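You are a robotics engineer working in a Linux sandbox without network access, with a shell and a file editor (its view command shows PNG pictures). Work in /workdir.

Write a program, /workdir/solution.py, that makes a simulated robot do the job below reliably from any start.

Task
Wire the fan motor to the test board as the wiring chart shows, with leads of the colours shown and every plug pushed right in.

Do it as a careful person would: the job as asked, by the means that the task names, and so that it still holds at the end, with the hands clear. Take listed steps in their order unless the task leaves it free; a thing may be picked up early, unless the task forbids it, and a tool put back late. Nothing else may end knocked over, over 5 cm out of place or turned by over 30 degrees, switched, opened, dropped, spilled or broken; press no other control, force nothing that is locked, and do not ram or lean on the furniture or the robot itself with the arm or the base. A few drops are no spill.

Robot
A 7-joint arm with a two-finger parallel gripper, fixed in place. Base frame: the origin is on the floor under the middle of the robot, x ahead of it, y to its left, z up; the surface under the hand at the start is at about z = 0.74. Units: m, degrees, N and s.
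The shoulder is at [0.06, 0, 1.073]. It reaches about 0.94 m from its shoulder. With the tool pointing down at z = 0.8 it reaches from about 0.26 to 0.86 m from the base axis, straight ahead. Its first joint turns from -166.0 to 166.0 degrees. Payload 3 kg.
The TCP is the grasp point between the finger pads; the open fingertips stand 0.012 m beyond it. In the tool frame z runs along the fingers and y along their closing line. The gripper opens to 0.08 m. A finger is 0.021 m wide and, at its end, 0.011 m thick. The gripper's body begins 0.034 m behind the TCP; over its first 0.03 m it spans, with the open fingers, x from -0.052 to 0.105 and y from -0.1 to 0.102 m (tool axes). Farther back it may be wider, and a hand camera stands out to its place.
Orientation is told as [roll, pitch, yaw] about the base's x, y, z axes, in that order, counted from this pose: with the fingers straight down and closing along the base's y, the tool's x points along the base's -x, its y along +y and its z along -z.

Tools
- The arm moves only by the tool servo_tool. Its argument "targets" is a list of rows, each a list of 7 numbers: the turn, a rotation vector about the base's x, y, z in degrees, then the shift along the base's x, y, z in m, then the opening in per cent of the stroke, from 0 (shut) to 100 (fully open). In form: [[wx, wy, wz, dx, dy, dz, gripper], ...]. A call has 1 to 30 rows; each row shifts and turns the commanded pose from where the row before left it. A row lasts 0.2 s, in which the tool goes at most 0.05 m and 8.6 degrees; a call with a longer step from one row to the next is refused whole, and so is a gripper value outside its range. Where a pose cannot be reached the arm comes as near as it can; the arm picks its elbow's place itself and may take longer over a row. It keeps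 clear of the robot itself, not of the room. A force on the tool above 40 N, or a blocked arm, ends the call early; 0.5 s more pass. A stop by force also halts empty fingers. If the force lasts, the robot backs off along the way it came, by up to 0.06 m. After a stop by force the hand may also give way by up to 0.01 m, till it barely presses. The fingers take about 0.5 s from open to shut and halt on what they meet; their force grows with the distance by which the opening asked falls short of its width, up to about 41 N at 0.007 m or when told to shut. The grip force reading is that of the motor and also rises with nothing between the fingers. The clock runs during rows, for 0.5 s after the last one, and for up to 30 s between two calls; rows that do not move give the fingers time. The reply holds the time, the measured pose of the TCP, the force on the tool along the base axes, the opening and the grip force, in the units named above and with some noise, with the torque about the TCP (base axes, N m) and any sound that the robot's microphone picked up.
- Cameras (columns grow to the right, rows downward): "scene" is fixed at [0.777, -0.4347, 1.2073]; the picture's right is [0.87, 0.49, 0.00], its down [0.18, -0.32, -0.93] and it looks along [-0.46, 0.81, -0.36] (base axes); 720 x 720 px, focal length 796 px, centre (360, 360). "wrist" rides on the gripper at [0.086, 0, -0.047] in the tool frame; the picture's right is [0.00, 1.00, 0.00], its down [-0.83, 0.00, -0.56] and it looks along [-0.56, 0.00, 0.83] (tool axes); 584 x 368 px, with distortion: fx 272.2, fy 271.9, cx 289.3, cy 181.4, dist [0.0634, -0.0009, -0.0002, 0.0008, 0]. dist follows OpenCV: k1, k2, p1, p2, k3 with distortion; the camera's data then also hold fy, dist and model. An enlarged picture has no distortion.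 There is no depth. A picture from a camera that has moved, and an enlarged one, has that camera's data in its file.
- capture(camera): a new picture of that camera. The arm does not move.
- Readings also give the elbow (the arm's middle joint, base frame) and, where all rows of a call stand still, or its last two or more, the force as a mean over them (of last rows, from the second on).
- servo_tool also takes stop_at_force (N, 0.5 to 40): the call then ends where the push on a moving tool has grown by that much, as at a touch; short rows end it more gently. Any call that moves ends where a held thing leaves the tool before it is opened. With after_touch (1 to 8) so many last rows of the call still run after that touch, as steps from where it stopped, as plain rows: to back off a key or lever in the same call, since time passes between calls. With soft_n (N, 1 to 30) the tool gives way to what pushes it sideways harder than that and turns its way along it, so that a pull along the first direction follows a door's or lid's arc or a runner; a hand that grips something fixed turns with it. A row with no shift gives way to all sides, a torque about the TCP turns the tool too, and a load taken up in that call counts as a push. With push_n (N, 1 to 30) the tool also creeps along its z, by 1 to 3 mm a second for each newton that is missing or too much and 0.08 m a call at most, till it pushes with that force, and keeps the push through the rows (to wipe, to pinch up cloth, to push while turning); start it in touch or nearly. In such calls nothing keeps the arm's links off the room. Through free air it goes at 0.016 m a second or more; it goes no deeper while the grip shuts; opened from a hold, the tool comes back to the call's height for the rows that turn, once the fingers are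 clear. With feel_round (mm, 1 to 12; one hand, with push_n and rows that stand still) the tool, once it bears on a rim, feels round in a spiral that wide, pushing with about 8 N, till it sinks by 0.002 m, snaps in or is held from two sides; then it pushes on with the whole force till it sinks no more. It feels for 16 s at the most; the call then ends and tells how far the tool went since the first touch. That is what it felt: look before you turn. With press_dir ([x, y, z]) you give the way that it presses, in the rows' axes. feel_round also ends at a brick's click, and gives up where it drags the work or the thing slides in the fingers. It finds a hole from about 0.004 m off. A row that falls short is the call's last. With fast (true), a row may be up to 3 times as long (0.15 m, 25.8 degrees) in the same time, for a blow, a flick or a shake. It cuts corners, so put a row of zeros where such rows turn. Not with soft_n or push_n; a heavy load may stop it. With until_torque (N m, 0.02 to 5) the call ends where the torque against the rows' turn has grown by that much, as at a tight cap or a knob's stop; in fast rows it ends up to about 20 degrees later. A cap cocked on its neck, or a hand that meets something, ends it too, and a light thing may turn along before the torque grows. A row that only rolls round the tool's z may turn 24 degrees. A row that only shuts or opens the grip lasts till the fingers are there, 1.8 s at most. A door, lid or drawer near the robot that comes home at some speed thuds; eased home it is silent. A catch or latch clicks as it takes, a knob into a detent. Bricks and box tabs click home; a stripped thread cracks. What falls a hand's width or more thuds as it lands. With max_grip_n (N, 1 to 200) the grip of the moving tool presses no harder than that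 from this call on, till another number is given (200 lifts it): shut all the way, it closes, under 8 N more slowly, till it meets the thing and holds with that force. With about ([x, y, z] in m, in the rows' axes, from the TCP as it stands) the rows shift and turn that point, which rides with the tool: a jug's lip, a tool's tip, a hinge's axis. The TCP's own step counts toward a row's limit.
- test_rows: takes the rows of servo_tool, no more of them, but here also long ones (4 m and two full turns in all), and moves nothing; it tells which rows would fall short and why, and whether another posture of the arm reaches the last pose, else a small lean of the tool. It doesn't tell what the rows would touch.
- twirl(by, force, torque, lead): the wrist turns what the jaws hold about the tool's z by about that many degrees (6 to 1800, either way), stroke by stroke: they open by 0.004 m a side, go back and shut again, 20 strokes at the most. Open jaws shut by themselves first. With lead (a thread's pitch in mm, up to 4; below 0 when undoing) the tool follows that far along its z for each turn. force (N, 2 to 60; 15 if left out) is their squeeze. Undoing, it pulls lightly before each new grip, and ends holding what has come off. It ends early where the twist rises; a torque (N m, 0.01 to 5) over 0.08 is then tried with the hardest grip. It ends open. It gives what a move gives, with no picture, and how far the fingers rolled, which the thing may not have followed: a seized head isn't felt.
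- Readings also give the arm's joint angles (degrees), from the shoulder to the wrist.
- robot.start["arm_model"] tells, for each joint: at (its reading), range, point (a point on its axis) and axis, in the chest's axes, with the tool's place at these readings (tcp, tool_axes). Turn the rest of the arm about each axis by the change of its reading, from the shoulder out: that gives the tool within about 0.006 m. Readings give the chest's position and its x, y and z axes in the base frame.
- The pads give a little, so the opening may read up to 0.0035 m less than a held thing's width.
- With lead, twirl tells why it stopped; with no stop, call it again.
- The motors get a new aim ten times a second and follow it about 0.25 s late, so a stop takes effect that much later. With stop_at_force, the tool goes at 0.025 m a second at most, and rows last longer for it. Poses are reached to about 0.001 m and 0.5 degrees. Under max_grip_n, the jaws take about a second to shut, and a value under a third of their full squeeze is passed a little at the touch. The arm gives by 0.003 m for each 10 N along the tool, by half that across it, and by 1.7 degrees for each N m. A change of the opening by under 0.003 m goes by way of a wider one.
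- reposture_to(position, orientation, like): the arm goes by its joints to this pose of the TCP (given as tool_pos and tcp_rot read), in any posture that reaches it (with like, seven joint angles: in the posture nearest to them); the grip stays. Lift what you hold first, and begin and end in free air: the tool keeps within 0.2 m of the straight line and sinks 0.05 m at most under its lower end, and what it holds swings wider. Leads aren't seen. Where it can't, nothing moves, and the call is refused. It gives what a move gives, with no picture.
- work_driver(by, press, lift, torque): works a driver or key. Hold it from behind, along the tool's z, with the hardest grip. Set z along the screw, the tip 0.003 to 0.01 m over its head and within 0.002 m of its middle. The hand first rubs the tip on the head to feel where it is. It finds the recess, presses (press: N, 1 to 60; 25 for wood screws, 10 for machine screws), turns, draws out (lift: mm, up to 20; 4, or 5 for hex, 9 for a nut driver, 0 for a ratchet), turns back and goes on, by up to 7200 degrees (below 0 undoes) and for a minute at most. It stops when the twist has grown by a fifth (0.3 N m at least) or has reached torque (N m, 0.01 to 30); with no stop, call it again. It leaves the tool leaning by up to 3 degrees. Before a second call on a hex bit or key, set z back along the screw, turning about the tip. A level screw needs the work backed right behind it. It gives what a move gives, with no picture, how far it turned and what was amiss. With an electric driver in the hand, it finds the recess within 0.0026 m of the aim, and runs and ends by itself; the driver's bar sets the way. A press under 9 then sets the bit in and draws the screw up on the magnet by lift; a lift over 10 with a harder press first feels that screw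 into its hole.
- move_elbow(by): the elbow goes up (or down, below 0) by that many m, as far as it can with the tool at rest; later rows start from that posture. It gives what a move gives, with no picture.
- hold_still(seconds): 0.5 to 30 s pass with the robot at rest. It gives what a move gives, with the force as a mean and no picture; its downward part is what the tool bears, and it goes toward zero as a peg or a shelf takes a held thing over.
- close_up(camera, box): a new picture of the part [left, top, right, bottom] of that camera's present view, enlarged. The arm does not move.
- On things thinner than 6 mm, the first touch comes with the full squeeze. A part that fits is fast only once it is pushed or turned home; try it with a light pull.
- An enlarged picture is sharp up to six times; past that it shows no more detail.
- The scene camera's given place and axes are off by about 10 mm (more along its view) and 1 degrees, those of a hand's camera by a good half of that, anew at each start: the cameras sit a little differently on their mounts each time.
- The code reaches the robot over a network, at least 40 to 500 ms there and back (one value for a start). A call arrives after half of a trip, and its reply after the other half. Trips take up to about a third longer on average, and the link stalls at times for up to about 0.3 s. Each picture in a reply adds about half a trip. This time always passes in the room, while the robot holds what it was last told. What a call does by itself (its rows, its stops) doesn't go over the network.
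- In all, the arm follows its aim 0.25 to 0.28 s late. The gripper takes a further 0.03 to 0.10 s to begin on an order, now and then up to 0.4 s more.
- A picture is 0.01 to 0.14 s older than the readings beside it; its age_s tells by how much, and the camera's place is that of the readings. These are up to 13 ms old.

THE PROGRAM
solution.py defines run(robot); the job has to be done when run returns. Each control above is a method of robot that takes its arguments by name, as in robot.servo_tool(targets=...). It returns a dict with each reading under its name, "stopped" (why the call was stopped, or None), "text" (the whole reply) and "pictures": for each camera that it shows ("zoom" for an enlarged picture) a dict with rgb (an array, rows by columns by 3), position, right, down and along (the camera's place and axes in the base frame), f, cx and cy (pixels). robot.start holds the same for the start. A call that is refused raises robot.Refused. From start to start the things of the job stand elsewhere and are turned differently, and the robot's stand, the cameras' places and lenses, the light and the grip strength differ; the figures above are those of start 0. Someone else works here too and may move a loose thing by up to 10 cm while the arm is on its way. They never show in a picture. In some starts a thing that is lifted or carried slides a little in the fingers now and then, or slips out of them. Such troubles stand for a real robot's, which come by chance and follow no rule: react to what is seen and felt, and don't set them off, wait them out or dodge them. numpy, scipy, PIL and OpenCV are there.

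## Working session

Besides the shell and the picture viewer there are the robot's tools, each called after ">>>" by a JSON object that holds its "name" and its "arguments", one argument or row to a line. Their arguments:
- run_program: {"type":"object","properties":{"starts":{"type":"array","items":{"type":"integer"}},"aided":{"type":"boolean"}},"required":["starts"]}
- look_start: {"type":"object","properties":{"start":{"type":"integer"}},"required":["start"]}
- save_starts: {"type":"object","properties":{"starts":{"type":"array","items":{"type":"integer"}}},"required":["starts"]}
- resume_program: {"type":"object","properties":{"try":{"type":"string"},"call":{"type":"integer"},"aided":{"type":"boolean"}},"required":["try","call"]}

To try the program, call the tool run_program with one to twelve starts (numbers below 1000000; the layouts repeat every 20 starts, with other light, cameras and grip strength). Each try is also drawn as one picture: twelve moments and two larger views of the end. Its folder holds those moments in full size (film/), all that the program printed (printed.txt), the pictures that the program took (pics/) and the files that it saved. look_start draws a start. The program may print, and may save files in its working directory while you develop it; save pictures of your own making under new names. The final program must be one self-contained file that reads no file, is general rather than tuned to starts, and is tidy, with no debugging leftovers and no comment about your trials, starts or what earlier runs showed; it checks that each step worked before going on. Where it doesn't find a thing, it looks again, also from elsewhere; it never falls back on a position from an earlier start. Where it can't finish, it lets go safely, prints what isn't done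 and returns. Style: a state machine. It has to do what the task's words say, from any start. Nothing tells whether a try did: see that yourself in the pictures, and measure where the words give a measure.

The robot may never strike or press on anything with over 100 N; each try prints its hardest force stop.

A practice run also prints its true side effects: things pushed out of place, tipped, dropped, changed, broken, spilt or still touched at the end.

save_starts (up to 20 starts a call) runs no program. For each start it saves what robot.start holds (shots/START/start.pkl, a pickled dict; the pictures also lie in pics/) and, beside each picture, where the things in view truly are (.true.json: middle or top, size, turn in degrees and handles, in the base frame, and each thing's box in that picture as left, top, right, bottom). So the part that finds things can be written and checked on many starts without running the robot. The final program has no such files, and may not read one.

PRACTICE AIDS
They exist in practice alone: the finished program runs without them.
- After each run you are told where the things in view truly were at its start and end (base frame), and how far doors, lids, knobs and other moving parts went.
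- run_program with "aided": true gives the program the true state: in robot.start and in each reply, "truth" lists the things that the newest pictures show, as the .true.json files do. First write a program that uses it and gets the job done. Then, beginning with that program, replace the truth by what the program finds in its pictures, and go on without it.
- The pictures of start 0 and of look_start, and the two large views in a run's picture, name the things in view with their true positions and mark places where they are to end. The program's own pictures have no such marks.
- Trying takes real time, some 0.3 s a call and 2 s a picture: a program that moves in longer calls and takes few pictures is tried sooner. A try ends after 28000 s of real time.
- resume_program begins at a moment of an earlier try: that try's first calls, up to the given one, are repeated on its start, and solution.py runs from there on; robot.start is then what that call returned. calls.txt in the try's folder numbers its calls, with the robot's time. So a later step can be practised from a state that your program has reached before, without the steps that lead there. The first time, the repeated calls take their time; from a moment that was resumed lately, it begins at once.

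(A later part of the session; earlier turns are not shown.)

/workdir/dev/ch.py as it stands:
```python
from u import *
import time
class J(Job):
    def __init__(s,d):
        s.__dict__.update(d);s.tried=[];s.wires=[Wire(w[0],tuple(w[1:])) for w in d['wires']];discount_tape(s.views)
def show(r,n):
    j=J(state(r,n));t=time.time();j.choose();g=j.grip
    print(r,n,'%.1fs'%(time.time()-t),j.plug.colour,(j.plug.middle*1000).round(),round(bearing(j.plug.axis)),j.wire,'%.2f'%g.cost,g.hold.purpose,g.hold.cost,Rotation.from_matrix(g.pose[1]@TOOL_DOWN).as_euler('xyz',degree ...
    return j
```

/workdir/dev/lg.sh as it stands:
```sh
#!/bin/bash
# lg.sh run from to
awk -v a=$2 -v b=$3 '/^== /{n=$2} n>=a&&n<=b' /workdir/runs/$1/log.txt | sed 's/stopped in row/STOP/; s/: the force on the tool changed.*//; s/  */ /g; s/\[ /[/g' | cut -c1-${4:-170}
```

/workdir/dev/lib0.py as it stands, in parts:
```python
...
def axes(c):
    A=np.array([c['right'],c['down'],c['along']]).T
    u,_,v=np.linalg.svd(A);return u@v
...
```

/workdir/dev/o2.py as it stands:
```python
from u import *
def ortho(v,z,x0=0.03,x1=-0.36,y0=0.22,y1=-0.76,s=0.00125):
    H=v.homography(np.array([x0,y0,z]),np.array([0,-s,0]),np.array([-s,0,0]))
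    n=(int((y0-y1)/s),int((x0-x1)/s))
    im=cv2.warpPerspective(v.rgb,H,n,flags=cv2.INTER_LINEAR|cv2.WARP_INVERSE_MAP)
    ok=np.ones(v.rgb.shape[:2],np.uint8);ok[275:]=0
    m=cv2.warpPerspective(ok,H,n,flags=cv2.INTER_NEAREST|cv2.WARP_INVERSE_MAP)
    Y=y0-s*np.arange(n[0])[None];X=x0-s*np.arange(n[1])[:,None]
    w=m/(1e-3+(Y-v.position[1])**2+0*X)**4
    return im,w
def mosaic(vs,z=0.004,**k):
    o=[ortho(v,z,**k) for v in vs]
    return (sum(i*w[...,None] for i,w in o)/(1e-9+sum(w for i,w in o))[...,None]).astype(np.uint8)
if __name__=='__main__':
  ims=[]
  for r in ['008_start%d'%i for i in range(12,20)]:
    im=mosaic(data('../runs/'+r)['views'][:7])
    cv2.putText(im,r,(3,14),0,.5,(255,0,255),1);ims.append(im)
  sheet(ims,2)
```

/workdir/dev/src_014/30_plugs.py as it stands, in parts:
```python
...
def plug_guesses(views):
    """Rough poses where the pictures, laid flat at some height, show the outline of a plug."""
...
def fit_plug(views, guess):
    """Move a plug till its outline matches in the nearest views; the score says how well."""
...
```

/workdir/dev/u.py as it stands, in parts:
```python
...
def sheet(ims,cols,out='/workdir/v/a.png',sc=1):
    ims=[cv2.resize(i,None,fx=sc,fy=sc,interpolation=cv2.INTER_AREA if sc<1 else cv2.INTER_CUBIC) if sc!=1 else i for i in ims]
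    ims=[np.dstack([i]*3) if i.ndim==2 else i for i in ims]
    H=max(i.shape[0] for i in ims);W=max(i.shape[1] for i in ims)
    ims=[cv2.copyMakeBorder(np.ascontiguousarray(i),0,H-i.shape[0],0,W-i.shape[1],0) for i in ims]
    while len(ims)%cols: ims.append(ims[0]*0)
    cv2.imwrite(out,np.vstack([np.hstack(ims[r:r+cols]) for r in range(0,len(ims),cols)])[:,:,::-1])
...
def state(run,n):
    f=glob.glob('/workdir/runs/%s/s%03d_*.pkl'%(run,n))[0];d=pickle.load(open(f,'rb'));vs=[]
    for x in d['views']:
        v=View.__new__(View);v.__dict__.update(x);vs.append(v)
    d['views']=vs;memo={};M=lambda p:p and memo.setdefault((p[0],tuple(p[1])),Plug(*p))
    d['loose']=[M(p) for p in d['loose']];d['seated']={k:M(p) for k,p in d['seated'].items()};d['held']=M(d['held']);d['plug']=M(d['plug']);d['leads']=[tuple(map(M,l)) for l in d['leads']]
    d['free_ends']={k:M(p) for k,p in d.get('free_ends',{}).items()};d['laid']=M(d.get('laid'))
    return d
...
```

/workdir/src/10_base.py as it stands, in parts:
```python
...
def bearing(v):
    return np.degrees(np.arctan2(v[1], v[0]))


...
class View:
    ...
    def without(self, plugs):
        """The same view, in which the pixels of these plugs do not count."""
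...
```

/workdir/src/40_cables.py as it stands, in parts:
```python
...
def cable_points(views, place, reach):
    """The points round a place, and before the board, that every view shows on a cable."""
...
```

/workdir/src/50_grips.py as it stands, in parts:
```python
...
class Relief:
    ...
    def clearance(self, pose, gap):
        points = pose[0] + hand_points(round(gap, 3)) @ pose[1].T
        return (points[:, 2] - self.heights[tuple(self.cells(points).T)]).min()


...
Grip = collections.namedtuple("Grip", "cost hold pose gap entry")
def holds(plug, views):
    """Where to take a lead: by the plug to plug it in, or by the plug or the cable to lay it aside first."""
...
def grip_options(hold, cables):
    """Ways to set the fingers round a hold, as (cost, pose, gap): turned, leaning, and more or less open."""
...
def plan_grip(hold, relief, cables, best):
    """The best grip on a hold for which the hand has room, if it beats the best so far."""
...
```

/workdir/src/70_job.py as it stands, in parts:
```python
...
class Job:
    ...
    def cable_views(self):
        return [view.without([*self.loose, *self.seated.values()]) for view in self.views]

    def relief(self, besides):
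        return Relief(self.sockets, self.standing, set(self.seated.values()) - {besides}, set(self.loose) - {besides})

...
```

View /workdir/v/a.png

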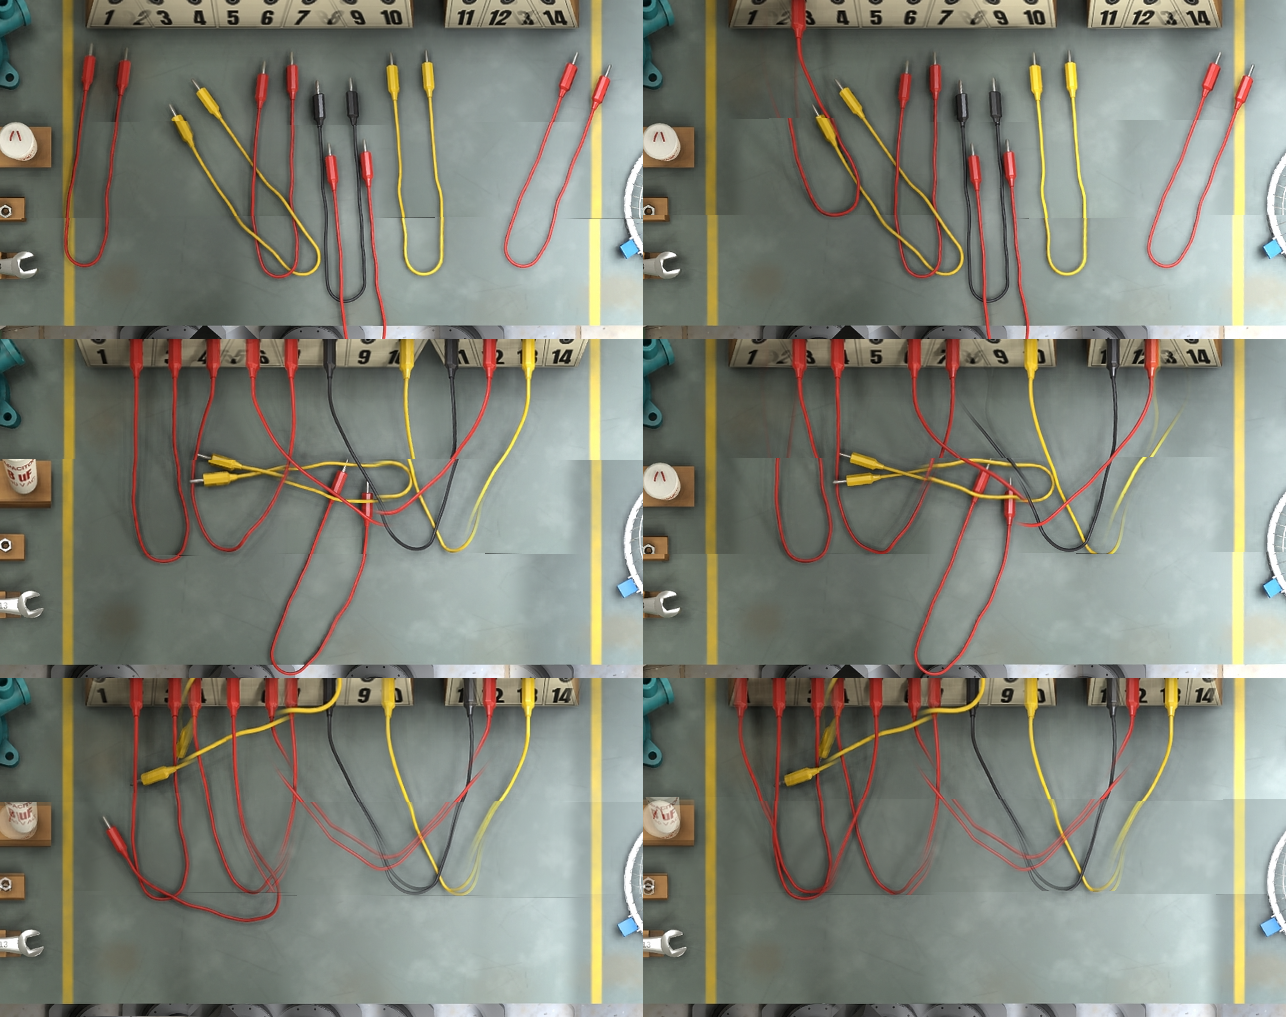

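```bash
cd /workdir; grep -A3 ' survey' runs/017_start133/log.txt | grep -E '^ +[ry]0' | tail -12; dev/r <<'E'
from u import *
a=state('017_start133',113);b=state('017_start133',128)
vs=sorted(b['views'],key=lambda v:-v.position[1])
sheet([v.rgb for v in a['views']]+[v.rgb for v in vs[1:5]],2,sc=0.8)
print([v.rgb.shape for v in vs])
E
```

```text
    r0.85(-134,-269,6;-21) r0.83(-58,-533,6;-20) r0.75(-72,-571,6;-21) r0.69(-159,-301,6;0) y0.79(-126,-127,6;93) y0.75(-109,-134,6;75)
    r0.86(-135,-268,6;-21) r0.81(-78,-383,6;-24) r0.63(-159,-301,6;0) y0.85(-131,-127,6;94) y0.80(-111,-133,6;72)
    r0.84(-135,-268,6;-21) r0.68(-160,-301,6;0) y0.85(-131,-127,6;94) y0.80(-111,-133,6;72)
    r0.82(-135,-268,6;-21) r0.68(-158,-301,6;-1) y0.86(-131,-127,6;95) y0.83(-110,-131,6;72)
    y0.67(-86,-56,13;104)
    y0.66(-86,-56,12;104)
    y0.66(-86,-56,12;104)
    y0.66(-86,-56,12;104)
    y0.66(-86,-56,12;105)
    y0.66(-86,-56,13;105)
    y0.69(-86,-56,13;105)
    y0.66(-86,-56,12;104)
[(372, 584, 3), (372, 584, 3), (372, 584, 3), (372, 584, 3), (372, 584, 3), (372, 584, 3), (372, 584, 3), (372, 584, 3), (372, 584, 3), (372, 584, 3), (372, 584, 3), (372, 584, 3), (372, 584, 3), (372, 584, 3)]
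```

View /workdir/v/a.png

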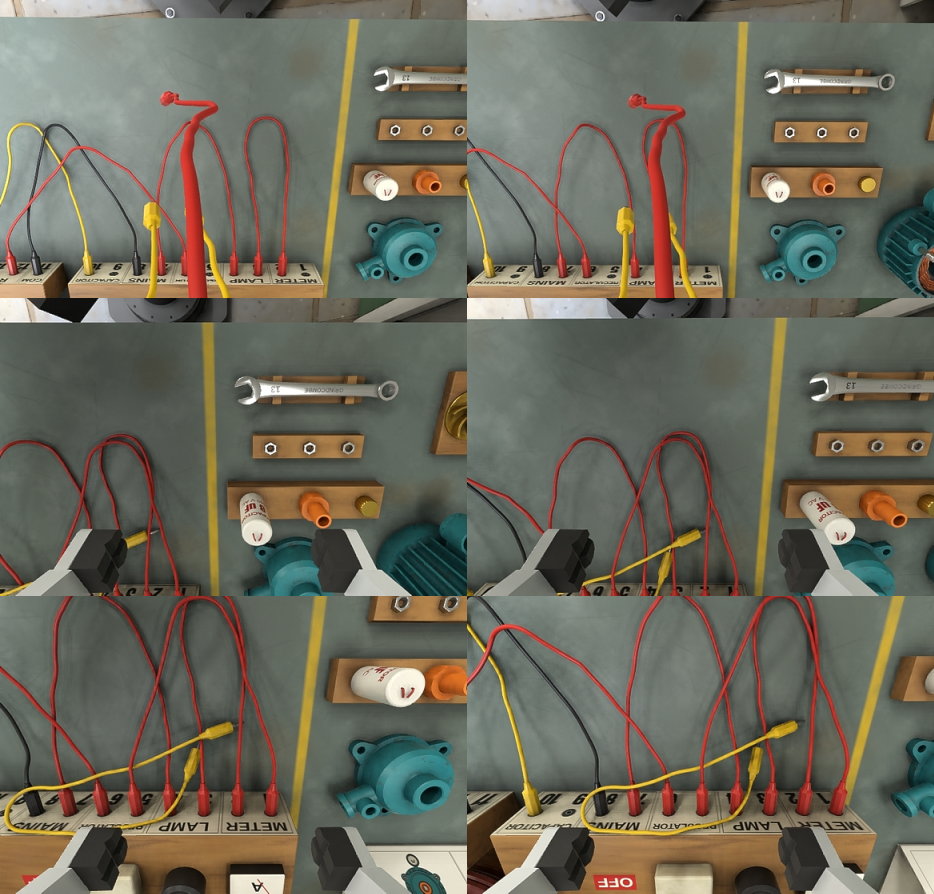

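```bash
cd /workdir; dev/r <<'E'
from ch import *
j=J(state('017_start133',128));p=j.loose[0];print(p.middle,p.axis)
rel,vs=j.relief(p),j.cable_views()
for h in holds(p,vs):
    cab=cable_points(vs,h.point,0.056)
    o=list(grip_options(h,cab))
    g=plan_grip(h,rel,cab,Grip(np.inf,*[None]*4))
    print(h.purpose,'%.2f'%h.cost,(h.point*1000).round(),round(bearing(h.direction)),h.direction[2].round(2),len(o),'clr',max([rel.clearance(q[1],q[2]) for q in o],default=None),g.cost)
for g in list(plug_guesses([v.without(j.seated.values()) for v in j.views]))[:8]:
    f=fit_plug([v.without(j.seated.values()) for v in j.views],g);print(g.colour,(g.middle*1000).round(),round(bearing(g.axis)),'%.2f'%g.score,'->',(f.middle*1000).round(),f.axis.round(2),'%.2f'%f.score)
d=j;print(d.axes.T@(np.array([[0.298,0.463,0.751],[0.344,0.462,0.757]])-d.origin).T)
E
```

```text
[-0.0866 -0.0561  0.0127] [-0.226   0.8977 -0.3782]
plug in 0.00 [-86. -58.  14.] 104 -0.38 36 clr -0.029727213589793217 inf
plug in 0.70 [-85. -63.  16.] 104 -0.38 36 clr -0.02783630416982806 inf
lay aside 2.50 [-87. -56.  13.] -76 0.38 63 clr -0.007951649303517331 inf
lay aside 2.70 [-89. -46.   9.] -76 0.38 63 clr -0.013997106991814261 inf
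lay aside 3.18 [-77. -93.  25.] -64 0.0 0 clr None inf
lay aside 3.30 [ -69. -107.   27.] -62 0.0 0 clr None inf
lay aside 3.42 [ -62. -121.   32.] -69 0.0 0 clr None inf
lay aside 3.54 [ -58. -135.   38.] -75 0.0 0 clr None inf
lay aside 3.66 [ -54. -150.   44.] -78 0.0 0 clr None inf
lay aside 3.78 [ -53. -165.   47.] -87 0.0 0 clr None inf
lay aside 3.90 [ -51. -181.   50.] -77 0.0 0 clr None inf
lay aside 4.02 [ -46. -196.   53.] -73 0.0 0 clr None inf
lay aside 4.14 [ -42. -211.   56.] -79 0.0 0 clr None inf
lay aside 4.26 [ -40. -227.   55.] -82 -0.0 0 clr None inf
lay aside 4.38 [ -38. -243.   53.] -82 -0.0 0 clr None inf
yellow [   4. -126.   57.] 96 0.61 -> [   2. -125.   58.] [-0.09  0.98 -0.18] 0.23
yellow [-88. -56.  14.] 108 0.61 -> [-87. -56.  13.] [-0.23  0.9  -0.38] 0.66
yellow [ -42. -206.   57.] -60 0.50 -> [ -40. -206.   55.] [ 0.37 -0.91  0.17] 0.16
yellow [ -16. -270.   57.] -12 0.50 -> [ -15. -269.   58.] [ 0.96 -0.25  0.08] 0.27
yellow [ -36. -250.   57.] -72 0.49 -> [ -31. -251.   53.] [ 0.29 -0.94 -0.16] 0.16
yellow [ -38. -224.   57.] -72 0.48 -> [ -37. -226.   55.] [ 0.19 -0.97  0.15] 0.04
yellow [-38. -90.  24.] -12 0.47 -> [-40. -91.  24.] [ 0.98 -0.19  0.  ] 0.31
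yellow [ -46. -184.   46.] -72 0.47 -> [ -44. -184.   45.] [ 0.29 -0.95  0.09] 0.15
[[-0.0862 -0.0544]
 [-0.0537 -0.0869]
 [ 0.0112  0.0172]]
```

View /workdir/runs/017_start133/film.png

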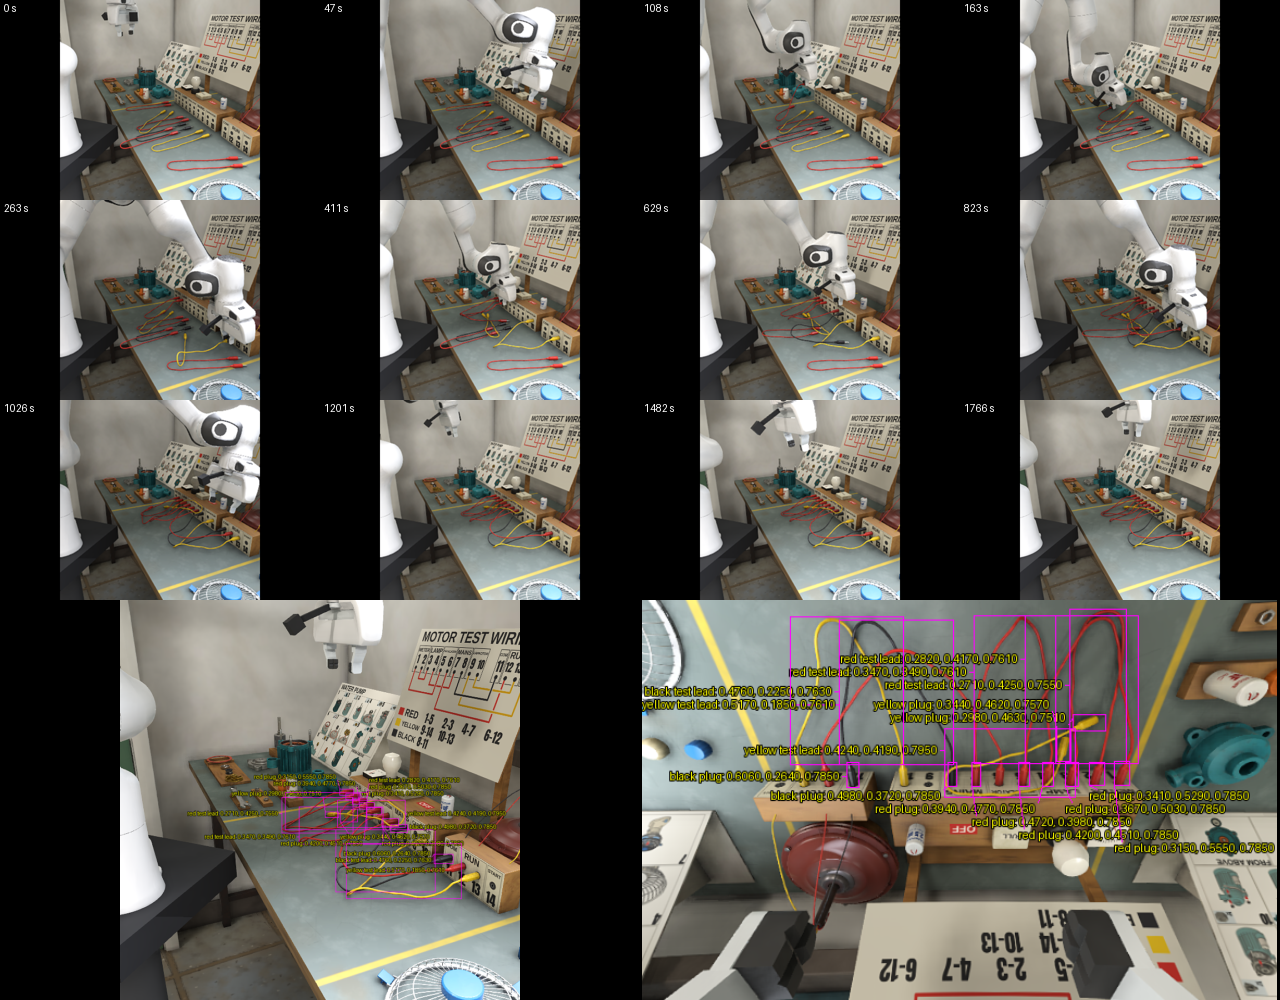

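```bash
cd /workdir; python3 dev/sm.py runs/017_start135 | sed -n '8,14p' | cut -c1-250;python3 dev/sm.py runs/017_start137 | sed -n '10,11p' | cut -c1-250; dev/lg.sh 017_start135 81 83 150; dev/r <<'E'
from u import *
from o2 import mosaic
ims=[mosaic(state(r,n)['views'],y0=0.06,y1=-0.58,x1=-0.33,s=0.00115) for r,n in (('017_start135',61),('017_start135',71),('017_start135',77),('017_start135',83),('017_start137',80),('017_start137',90))]
sheet(ims,2)
E
```

```text
62  red [-55 -193 6] yaw -4 -> (6, 12) cost 0.00 gap 0.024 [0 -6 -4] [-57.9 -192.5 14 ] entry [-1 0 14]  land 6 [-160. -262.    6.] -13 d-2.8 d0.4S  ends [ 5.8 48.4 99. ]  B12(-167,-250,6;-112)
72  red [-168 -250 6] yaw -113 -> (6, 12) cost 3.09 gap 0.027 [0 -6 59] [-168.2 -250.8 14 ] entry [-1 -1 14] lay aside 2.5  ends [ 5.8 40.6 99. ]  B12(-108,-220,6;-93)
78  red [-109 -220 6] yaw -93 -> (6, 12) cost 2.38 gap 0.024 [0 -6 -93] [-108.4 -217 14 ] entry [0 1 14] | slipped from the fingers.  ends [ 6.1 32.8 99. ]  B12(-92,-223,6;-79)
84  red [-92 -224 6] yaw -80 -> (6, 12) cost 5.21 gap 0.012 [0 -6 -63] [-110.2 -152.9 13.4] entry [3 27 14] lay aside 3.42 | did not close on what they should.  ends [ 5.4 62.7 99. ]  B12(-83,-230,6;-72)
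89  red [-84 -230 6] yaw -73 -> (6, 12) cost 4.15 gap 0.016 [0 -6 -53] [-111.6 -162.6 13.4] entry [-3 9 5] lay aside 3.42 | UNWIND [101.  42. -97. 169.  72.  44. -64.] [-33. -42.  13. 151.  1  ends [ 8. 99. 99.]  B12(-174,-232,6;51)
95  red [-174 -232 6] yaw 51 -> (6, 12) cost 0.23 gap 0.024 [0 -6 51] [-176.6 -234.6 14 ] entry [-1 -1 14] d-5.1 d-1.7S
104  yellow [-123 -128 6] yaw 2 -> (9, 14) cost 0.00 gap 0.024 [0 -6 2] [-125.9 -128.1 14 ] entry [-1 0 14]  land 14 [ -86. -368.    6.] 25 d-6.7 d-0.6S  B9(-72,-364,8;25)
81  red [-81 -201 6] yaw -3 -> (6, 12) cost 0.00 gap 0.024 [0 -6 -3] [-84.5 -201.1 14 ] entry [-1 0 14]  land 6 [-156. -272.    6.] -15 d-5.4 d-0.3S  ends [ 6.8 99.  99. ]  B12(-166,-258,6;-91)
91  red [-166 -259 6] yaw -91 -> (6, 12) cost 1.73 gap 0.027 [0 -6 -83] [-166.2 -255.6 14 ] entry [0 1 14] d-5.1 d-1.6S | UNWIND [  92.  -54. -113.  119.  -65.   50.   16.] [-40. -41.  12. 
== 81 take t=787 real=581
 t790 p [-108.5 -216.5 18.6] aim-p [1. -0.1 -0.9] [0.3 -6.1 -93.1] F [-2.6 -1. 1.4] op 0.0111 15.5 
 t791 p [-108.7 -216.5 18.9] aim-p [1.2 -0.1 -1.2] [0.2 -6.2 -93.2] F [-2. -0.7 1.6] op 0.011 37.8 
== 82 carry t=791 real=585
 t793 p [-109.2 -215.9 37. ] aim-p [1.7 -0.7 0.7] [-0.2 -6.3 -93. ] F [0.8 0.5 -0.4] op 0.011 38.3 
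 t796 p [-109.7 -216.8 74.8] aim-p [0. 0. 0.] [-0.2 -6.3 -93.1] F [-0.6 0.1 0. ] op 0.0002 32.0 STOP 4: the held thing left the tool; the commanded po
 t802 p [-107.3 -217.3 214.2] aim-p [-0.2 0.7 1.9] [-0.1 -5.8 -93.1] F [0.4 0.2 0.5] op 0.0002 31.8 
!! Setback: the plug slipped from the fingers.
 t803 p [-107.1 -217.1 213.5] aim-p [-0.2 -0.2 0.7] [-0.1 -5.8 -93.1] F [0.1 1.2 -0.4] op 0.0002 31.3 
 t804 p [-107.1 -217. 213.6] aim-p [-0.2 -0.3 0.6] [-0.1 -5.8 -93.1] F [-0.1 0.2 0.1] op 0.0002 31.7 
== 83 survey t=804 real=592
!! # ends [6.1 32.8 99. ]
 r0.90(-92,-223,6;-79) r0.88(-115,-539,6;-16) r0.87(-104,-501,6;-16) r0.82(-108,11,6;13) r0.73(-99,-27,6;12) y0.84(-123,-94,6;-3) y0.69(-123,-134,6;0)
!! # B12(-92,-223,6;-79)
```

View /workdir/v/a.png

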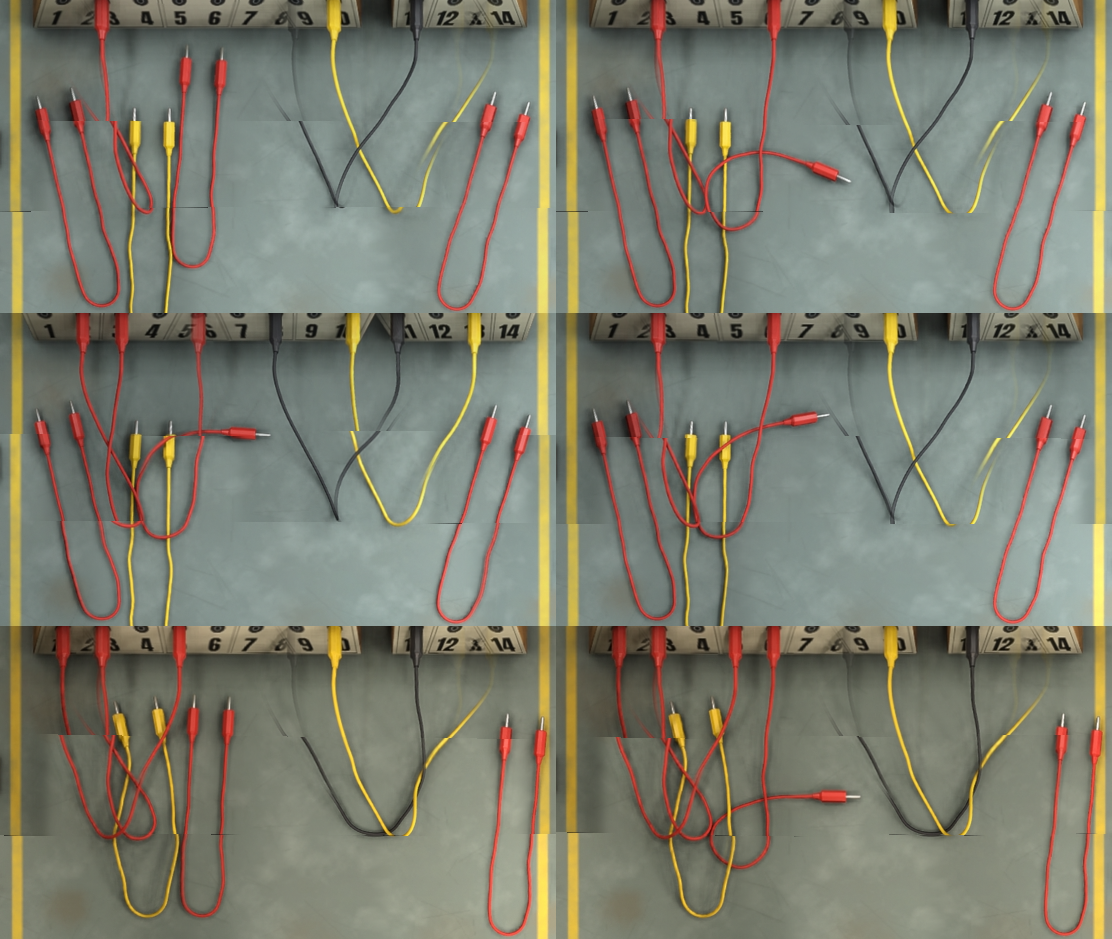

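```bash
cd /workdir; cp -r src dev/src_017; wc -l src/*.py dev/hook.py dev/chaos.py; cat src/10_base.py
```

```text
  332 src/10_base.py
  175 src/20_board.py
   67 src/25_chart.py
  181 src/30_plugs.py
   63 src/40_cables.py
  197 src/50_grips.py
   50 src/60_order.py
  410 src/70_job.py
   73 dev/hook.py
   33 dev/chaos.py
 1581 total
"""Wire the fan motor to the test board with the test leads, as the wiring chart shows."""
import collections
import contextlib
import copy
import functools
import itertools

import cv2
import numpy as np
from scipy import ndimage
from scipy.optimize import least_squares
from scipy.spatial.transform import Rotation

# Sizes of the equipment, in metres.
BENCH_Z = 0.74
SOCKET_PITCH = 0.037
SOCKET_HEIGHT = 0.045
DISC_WIDTH = 0.0143
BOARD_HEIGHT = 0.080
BOX_SOCKETS = (10, 4)
CHART_LEAN = 20.0
PLUG_RADIUS = 0.006
PIN_LENGTH = 0.018
BODY_LENGTH = 0.026
TAIL_LENGTH = 0.038
CABLE_RADIUS = 0.002
CABLE_LENGTH = 0.424
CABLE_STEP = 0.008
HANGING = 0.49
COLOURS = ("red", "yellow", "black")

# The hand.
STROKE = 0.08
SHUT = 0.0008
FINGER_TIP = 0.012
FINGER_HALF = 0.0105
FINGER_THICK = 0.011
GRIP_BACK = 0.0155
CAMERA_AT = np.array([0.0864, 0.0, -0.0473])
FRAME = (0, 0, 584, 368)
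TOOL_DOWN = np.diag([-1.0, 1.0, -1.0])
UP = np.array([0.0, 0.0, 1.0])


class Trouble(Exception):
    """A step did not work; the text says which."""


def unit(v):
    return v / np.linalg.norm(v, axis=-1, keepdims=True)


def heading(degrees):
    a = np.radians(degrees)
    return np.array([np.cos(a), np.sin(a), 0.0])


def bearing(v):
    return np.degrees(np.arctan2(v[1], v[0]))


def ramp(values, low, high):
    return np.clip((values - low) / (high - low), 0.0, 1.0)


def wrap(degrees):
    return (degrees + 180.0) % 360.0 - 180.0


def attitude(yaw, pitch=0.0, roll=0.0):
    """Tool axes for a hand that faces along yaw; below zero, pitch leans the hand back."""
    return Rotation.from_euler("xyz", [roll, pitch, yaw], degrees=True).as_matrix() @ TOOL_DOWN


def moved(pose, shift):
    return pose[0] + shift, pose[1]


def turn_between(start, end):
    return Rotation.from_matrix(end[1] @ start[1].T).as_rotvec(degrees=True)


def between(start, end, share):
    turn = Rotation.from_rotvec(share * turn_between(start, end), degrees=True)
    return start[0] + share * (end[0] - start[0]), turn.as_matrix() @ start[1]


class Frame:
    """Axes on the bench: x into the face of the board, y to the left, z up from the bench top."""

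    def __init__(self, origin=(0.0, 0.0, BENCH_Z), yaw=0.0):
        self.origin = np.array(origin, float)
        self.axes = Rotation.from_euler("z", yaw, degrees=True).as_matrix()

    def pose(self, position, axes):
        return self.axes.T @ (np.asarray(position) - self.origin), self.axes.T @ axes


class Arm:
    """Moves the hand to poses in a frame, and keeps the last readings."""

    def __init__(self, robot):
        self.robot = robot
        self.frame = Frame()
        self.reply = robot.start
        self.gap = STROKE
        self.snapped = False
        self.aim = self.pose

    def use_frame(self, frame):
        old = self.frame
        self.aim = frame.pose(old.origin + old.axes @ self.aim[0], old.axes @ self.aim[1])
        self.frame = frame

    @property
    def pose(self):
        roll, pitch, yaw = self.reply["tcp_rot"]
        return self.frame.pose(self.reply["tool_pos"], attitude(yaw, pitch, roll))

    @property
    def force(self):
        return self.frame.axes.T @ self.reply.get("mean force", self.reply["force"])

    @property
    def opening(self):
        return self.reply["opening"]

    def note(self, reply):
        """Keep a reply, and the sound of a plug going home."""
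        self.reply = reply
        self.snapped |= "snap" in str(reply.get("heard"))

    def row(self, start, end):
        turn, shift = turn_between(start, end), end[0] - start[0]
        percent = np.clip(100.0 * self.gap / STROKE, 0.0, 100.0)
        return np.r_[self.frame.axes @ turn, self.frame.axes @ shift, percent].tolist()

    def move(self, *poses, gap=None, step=0.045, rest=0, **options):
        """Go through the poses in straight lines. False if the hand was stopped or fell short."""
        self.gap = self.gap if gap is None else gap
        way = [self.aim]
        for start, end in zip([self.aim, *poses], poses):
            count = int(max(np.linalg.norm(end[0] - start[0]) / step, np.linalg.norm(turn_between(start, end)) / 8.4))
            way += [between(start, end, share) for share in np.linspace(0, 1, count + 2)[1:]]
        way += way[-1:] * (rest if poses else max(rest, 1))
        for first in range(0, len(way) - 1, 30):
            part = way[first:first + 31]
            self.note(self.robot.servo_tool(targets=list(map(self.row, part, part[1:])), **options))
            self.aim = part[-1]
            if self.reply["stopped"]:
                self.aim = self.aim_after_stop(part[0], part[-1])
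                return False
            if self.distance_to(self.aim) > 0.007 or np.abs(turn_between(self.pose, self.aim)).max() > 3:
                self.aim = self.pose
                return False
        return True

    def glide(self, pose):
        """Speed up and slow down over the time of one swing of a hanging lead, so that it is not set swinging."""
        count = int(np.linalg.norm(pose[0] - self.aim[0]) / 0.03) + 1
        shares = np.convolve(np.ones(count), [0.5, 1, 1, 1, 1, 1, 1, 0.5]).cumsum()
        return self.move(*[between(self.aim, pose, share) for share in shares / shares[-1]])

    def creep(self, pose, force, step=0.005, most=15.0):
        """Go slowly to a pose, past touches that give way. False if something holds the hand back."""
        left = []
        while not self.move(pose, step=step, stop_at_force=force) and self.reply["stopped"]:
            left.append(self.distance_to(pose))
            if len(left) > 5 or (len(left) > 1 and left[-2] - left[-1] < 0.002) or np.linalg.norm(self.force) > most:
                return False
        return True

    def shut(self):
        """Close the fingers gently, and only then squeeze."""
        self.move(gap=0.0, rest=2, max_grip_n=7)
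        self.move(rest=2, max_grip_n=200)

    def unwind(self, height, degrees):
        """If the upper arm has wound round this far, draw the hand in at this height and set the elbow upright."""
        if abs(self.reply["joint angles"][2]) > degrees:
            way = float(bearing(self.reply["tool_pos"]))
            near, _ = self.frame.pose(0.43 * heading(way) + (BENCH_Z + height) * UP, TOOL_DOWN)
            self.move((near, attitude(0, -12)), rest=1)
            position, turn = [list(map(float, self.reply[name])) for name in ("tool_pos", "tcp_rot")]
            upright = [way, -30.0, 0.0, 130.0, 0.0, 80.0, way - turn[2]]
            with contextlib.suppress(self.robot.Refused):
                self.robot.reposture_to(position=position, orientation=turn, like=upright)
            self.move(rest=15)

    def distance_to(self, pose):
        return np.linalg.norm(self.pose[0] - pose[0])

    def allowing_lag(self, pose):
        """The aim that brings the hand to this position if it lags as it does now."""
        return moved(self.aim, pose[0] - self.pose[0])

    def feel_round(self, direction):
        """Press along a direction and feel round for a hole."""
        self.note(self.robot.servo_tool(targets=[[0.0] * 7] * 3, push_n=12, feel_round=7,
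                                        press_dir=(self.frame.axes @ direction).tolist()))
        self.aim = self.pose

    def aim_after_stop(self, start, end):
        position, axes = self.pose
        if "row's line" in self.reply["stopped"] and np.allclose(start[1], end[1], atol=1e-3):
            along = unit(end[0] - start[0] + 1e-12)
            return start[0] + along * ((position - start[0]) @ along), end[1]
        return position, axes


class View:
    """An undistorted picture of the hand's camera, with the camera's corrected pose."""

    def __init__(self, picture, frame, mount, hand=None, gap=STROKE):
        self.rgb = picture["rgb"]
        self.hand, self.gap = hand, gap
        self.f = picture["f"]
        self.centre = np.array([picture["cx"], picture["cy"]]) - 0.5
        left, _, right = np.linalg.svd(np.array([picture["right"], picture["down"], picture["along"]]).T)
        self.given = frame.pose(picture["position"], left @ right)
        self.set_mount(mount)

    def set_mount(self, mount):
        position, axes = self.given
        self.position = position + axes @ mount[:3]
        self.axes = axes @ Rotation.from_rotvec(mount[3:6]).as_matrix()

    def depth(self, points):
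        return (points - self.position) @ self.axes[:, 2]

    def project(self, points):
        q = (points - self.position) @ self.axes
        return self.centre + self.f * q[..., :2] / np.maximum(q[..., 2:], 1e-4)

    def rays(self, pixels):
        xy = (np.asarray(pixels, float) - self.centre) / self.f
        return np.concatenate([xy, np.ones_like(xy[..., :1])], -1) @ self.axes.T

    def on_level(self, pixels, height):
        rays = self.rays(pixels)
        return self.position + rays * (height - self.position[2]) / np.minimum(rays[..., 2:], -1e-3)

    def ground(self):
        """Where each pixel's ray meets the bench."""
        return self.on_level(np.mgrid[:self.rgb.shape[1], :self.rgb.shape[0]].T, 0.0)

    def homography(self, corner, across, down):
        """From the cells (column, row) of a flat grid to pixels."""
        lens = np.array([[self.f, 0, self.centre[0]], [0, self.f, self.centre[1]], [0, 0, 1]])
        return lens @ self.axes.T @ np.column_stack([across, down, corner - self.position])

    def clear(self):
        """One where the fingers do not hide the room."""
        mask = np.ones(self.rgb.shape[:2], np.float32)
        for side in (1, -1):
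            corners = np.array([[x, side * (self.gap / 2 + y), z] for x in (-0.011, 0.011)
                                for y, z in ((-0.002, 0.013), (0.013, 0.013), (0.0, -0.034), (0.033, -0.034))])
            pixels = self.project(self.hand[0] + corners @ self.hand[1].T)
            cv2.fillConvexPoly(mask, cv2.convexHull(pixels.astype(np.int32)), 0)
        return mask

    def against_bench(self):
        """The picture divided by the colour of the bench round each pixel, and that colour's brightness."""
        rgb = cv2.GaussianBlur(self.rgb.astype(np.float32), (0, 0), 0.6) + 4
        shade = rgb / rgb.mean(2, keepdims=True)
        usual = shade[self.ground()[..., 0] < 0][::7]
        for _ in range(3):
            tint = np.median(usual, axis=0)
            off = np.abs(usual - tint).max(1)
            usual = usual[off <= np.percentile(off, 70)]
        plain = (np.abs(shade - tint).max(2) < 0.07) * self.clear + 1e-4
        sums = cv2.resize(np.dstack([rgb * plain[..., None], plain]), None, None, 0.25, 0.25, cv2.INTER_AREA)
        sums = cv2.resize(cv2.GaussianBlur(sums, (0, 0), 0.005 * self.f / self.position[2]), plain.shape[::-1])
        return rgb * sums[..., 3:] / sums[..., :3], sums[..., 1] / sums[..., 3]

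    def shine(self):
        """How much each pixel looks like part of a thin bright streak, as on a plug's pin."""
        white = self.against_bench[0].min(2)
        streaks = cv2.morphologyEx(white, cv2.MORPH_TOPHAT, np.ones((7, 7)))
        return ramp(np.minimum(streaks, white - 0.95), 0.06, 0.25).astype(np.float32) * self.clear

    def paint(self):
        """For each pixel: how red, yellow and black it is against the bench, and how much it counts."""
        (r, g, b), light = np.moveaxis(self.against_bench[0], 2, 0), self.against_bench[1]
        glare = 1 + ramp(g * light, 130, 250)
        red = ramp(glare * (r - g - np.maximum(g - b, 0)) / r, 0.19, 0.45)
        yellow = ramp(glare * (g - b - 0.7 * np.abs(r - g)) / g, 0.16, 0.38)
        hue = np.minimum(*[cv2.GaussianBlur(np.log(c / g), (0, 0), 0.9) for c in (r, b)])
        black = ramp(hue - 0.04 * np.clip(np.log(np.maximum(r, g)), -1.0, 0.3), 0.016, 0.04)
        black *= 1 - np.maximum.reduce([ramp(r / g, 1.15, 1.3), yellow, self.shine])
        counts = np.maximum.reduce([1 - self.shine, red, yellow])
        return np.dstack([red, yellow, black, counts]).astype(np.float32) * self.clear[..., None]

    def sample(self, layer, points):
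        pixels = self.project(points.reshape(-1, 3)).astype(np.float32)
        values = cv2.remap(layer, np.resize(pixels, (len(pixels) // 256 + 1, 256, 2)), None, cv2.INTER_LINEAR)
        return values.reshape(-1, *layer.shape[2:])[:len(pixels)].reshape(points.shape[:-1] + layer.shape[2:])

    def paint_at(self, points):
        return self.sample(self.paint, points)

    def without(self, plugs):
        """The same view, in which the pixels of these plugs do not count."""
        view = copy.copy(self)
        view.paint = self.paint.copy()
        for plug in plugs:
            if self.depth(plug.middle) > 0.03:
                corners = self.project(plug.hull()).astype(np.float32)
                cv2.fillConvexPoly(view.paint, np.round(cv2.convexHull(corners)).astype(np.int32), 0)
        return view


class Eye:
    """The hand's camera, with the error of its mount once that is measured."""

    def __init__(self, arm):
        self.arm = arm
        self.mount = np.zeros(6)

    def look(self, box=FRAME):
        reply = self.arm.robot.close_up(camera="wrist", box=[int(b) for b in box])
        return View(reply["pictures"]["zoom"], self.arm.frame, self.mount, self.arm.pose, self.arm.opening)


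def pose_for_camera(place, axes):
    return np.asarray(place) - axes @ CAMERA_AT, axes
```

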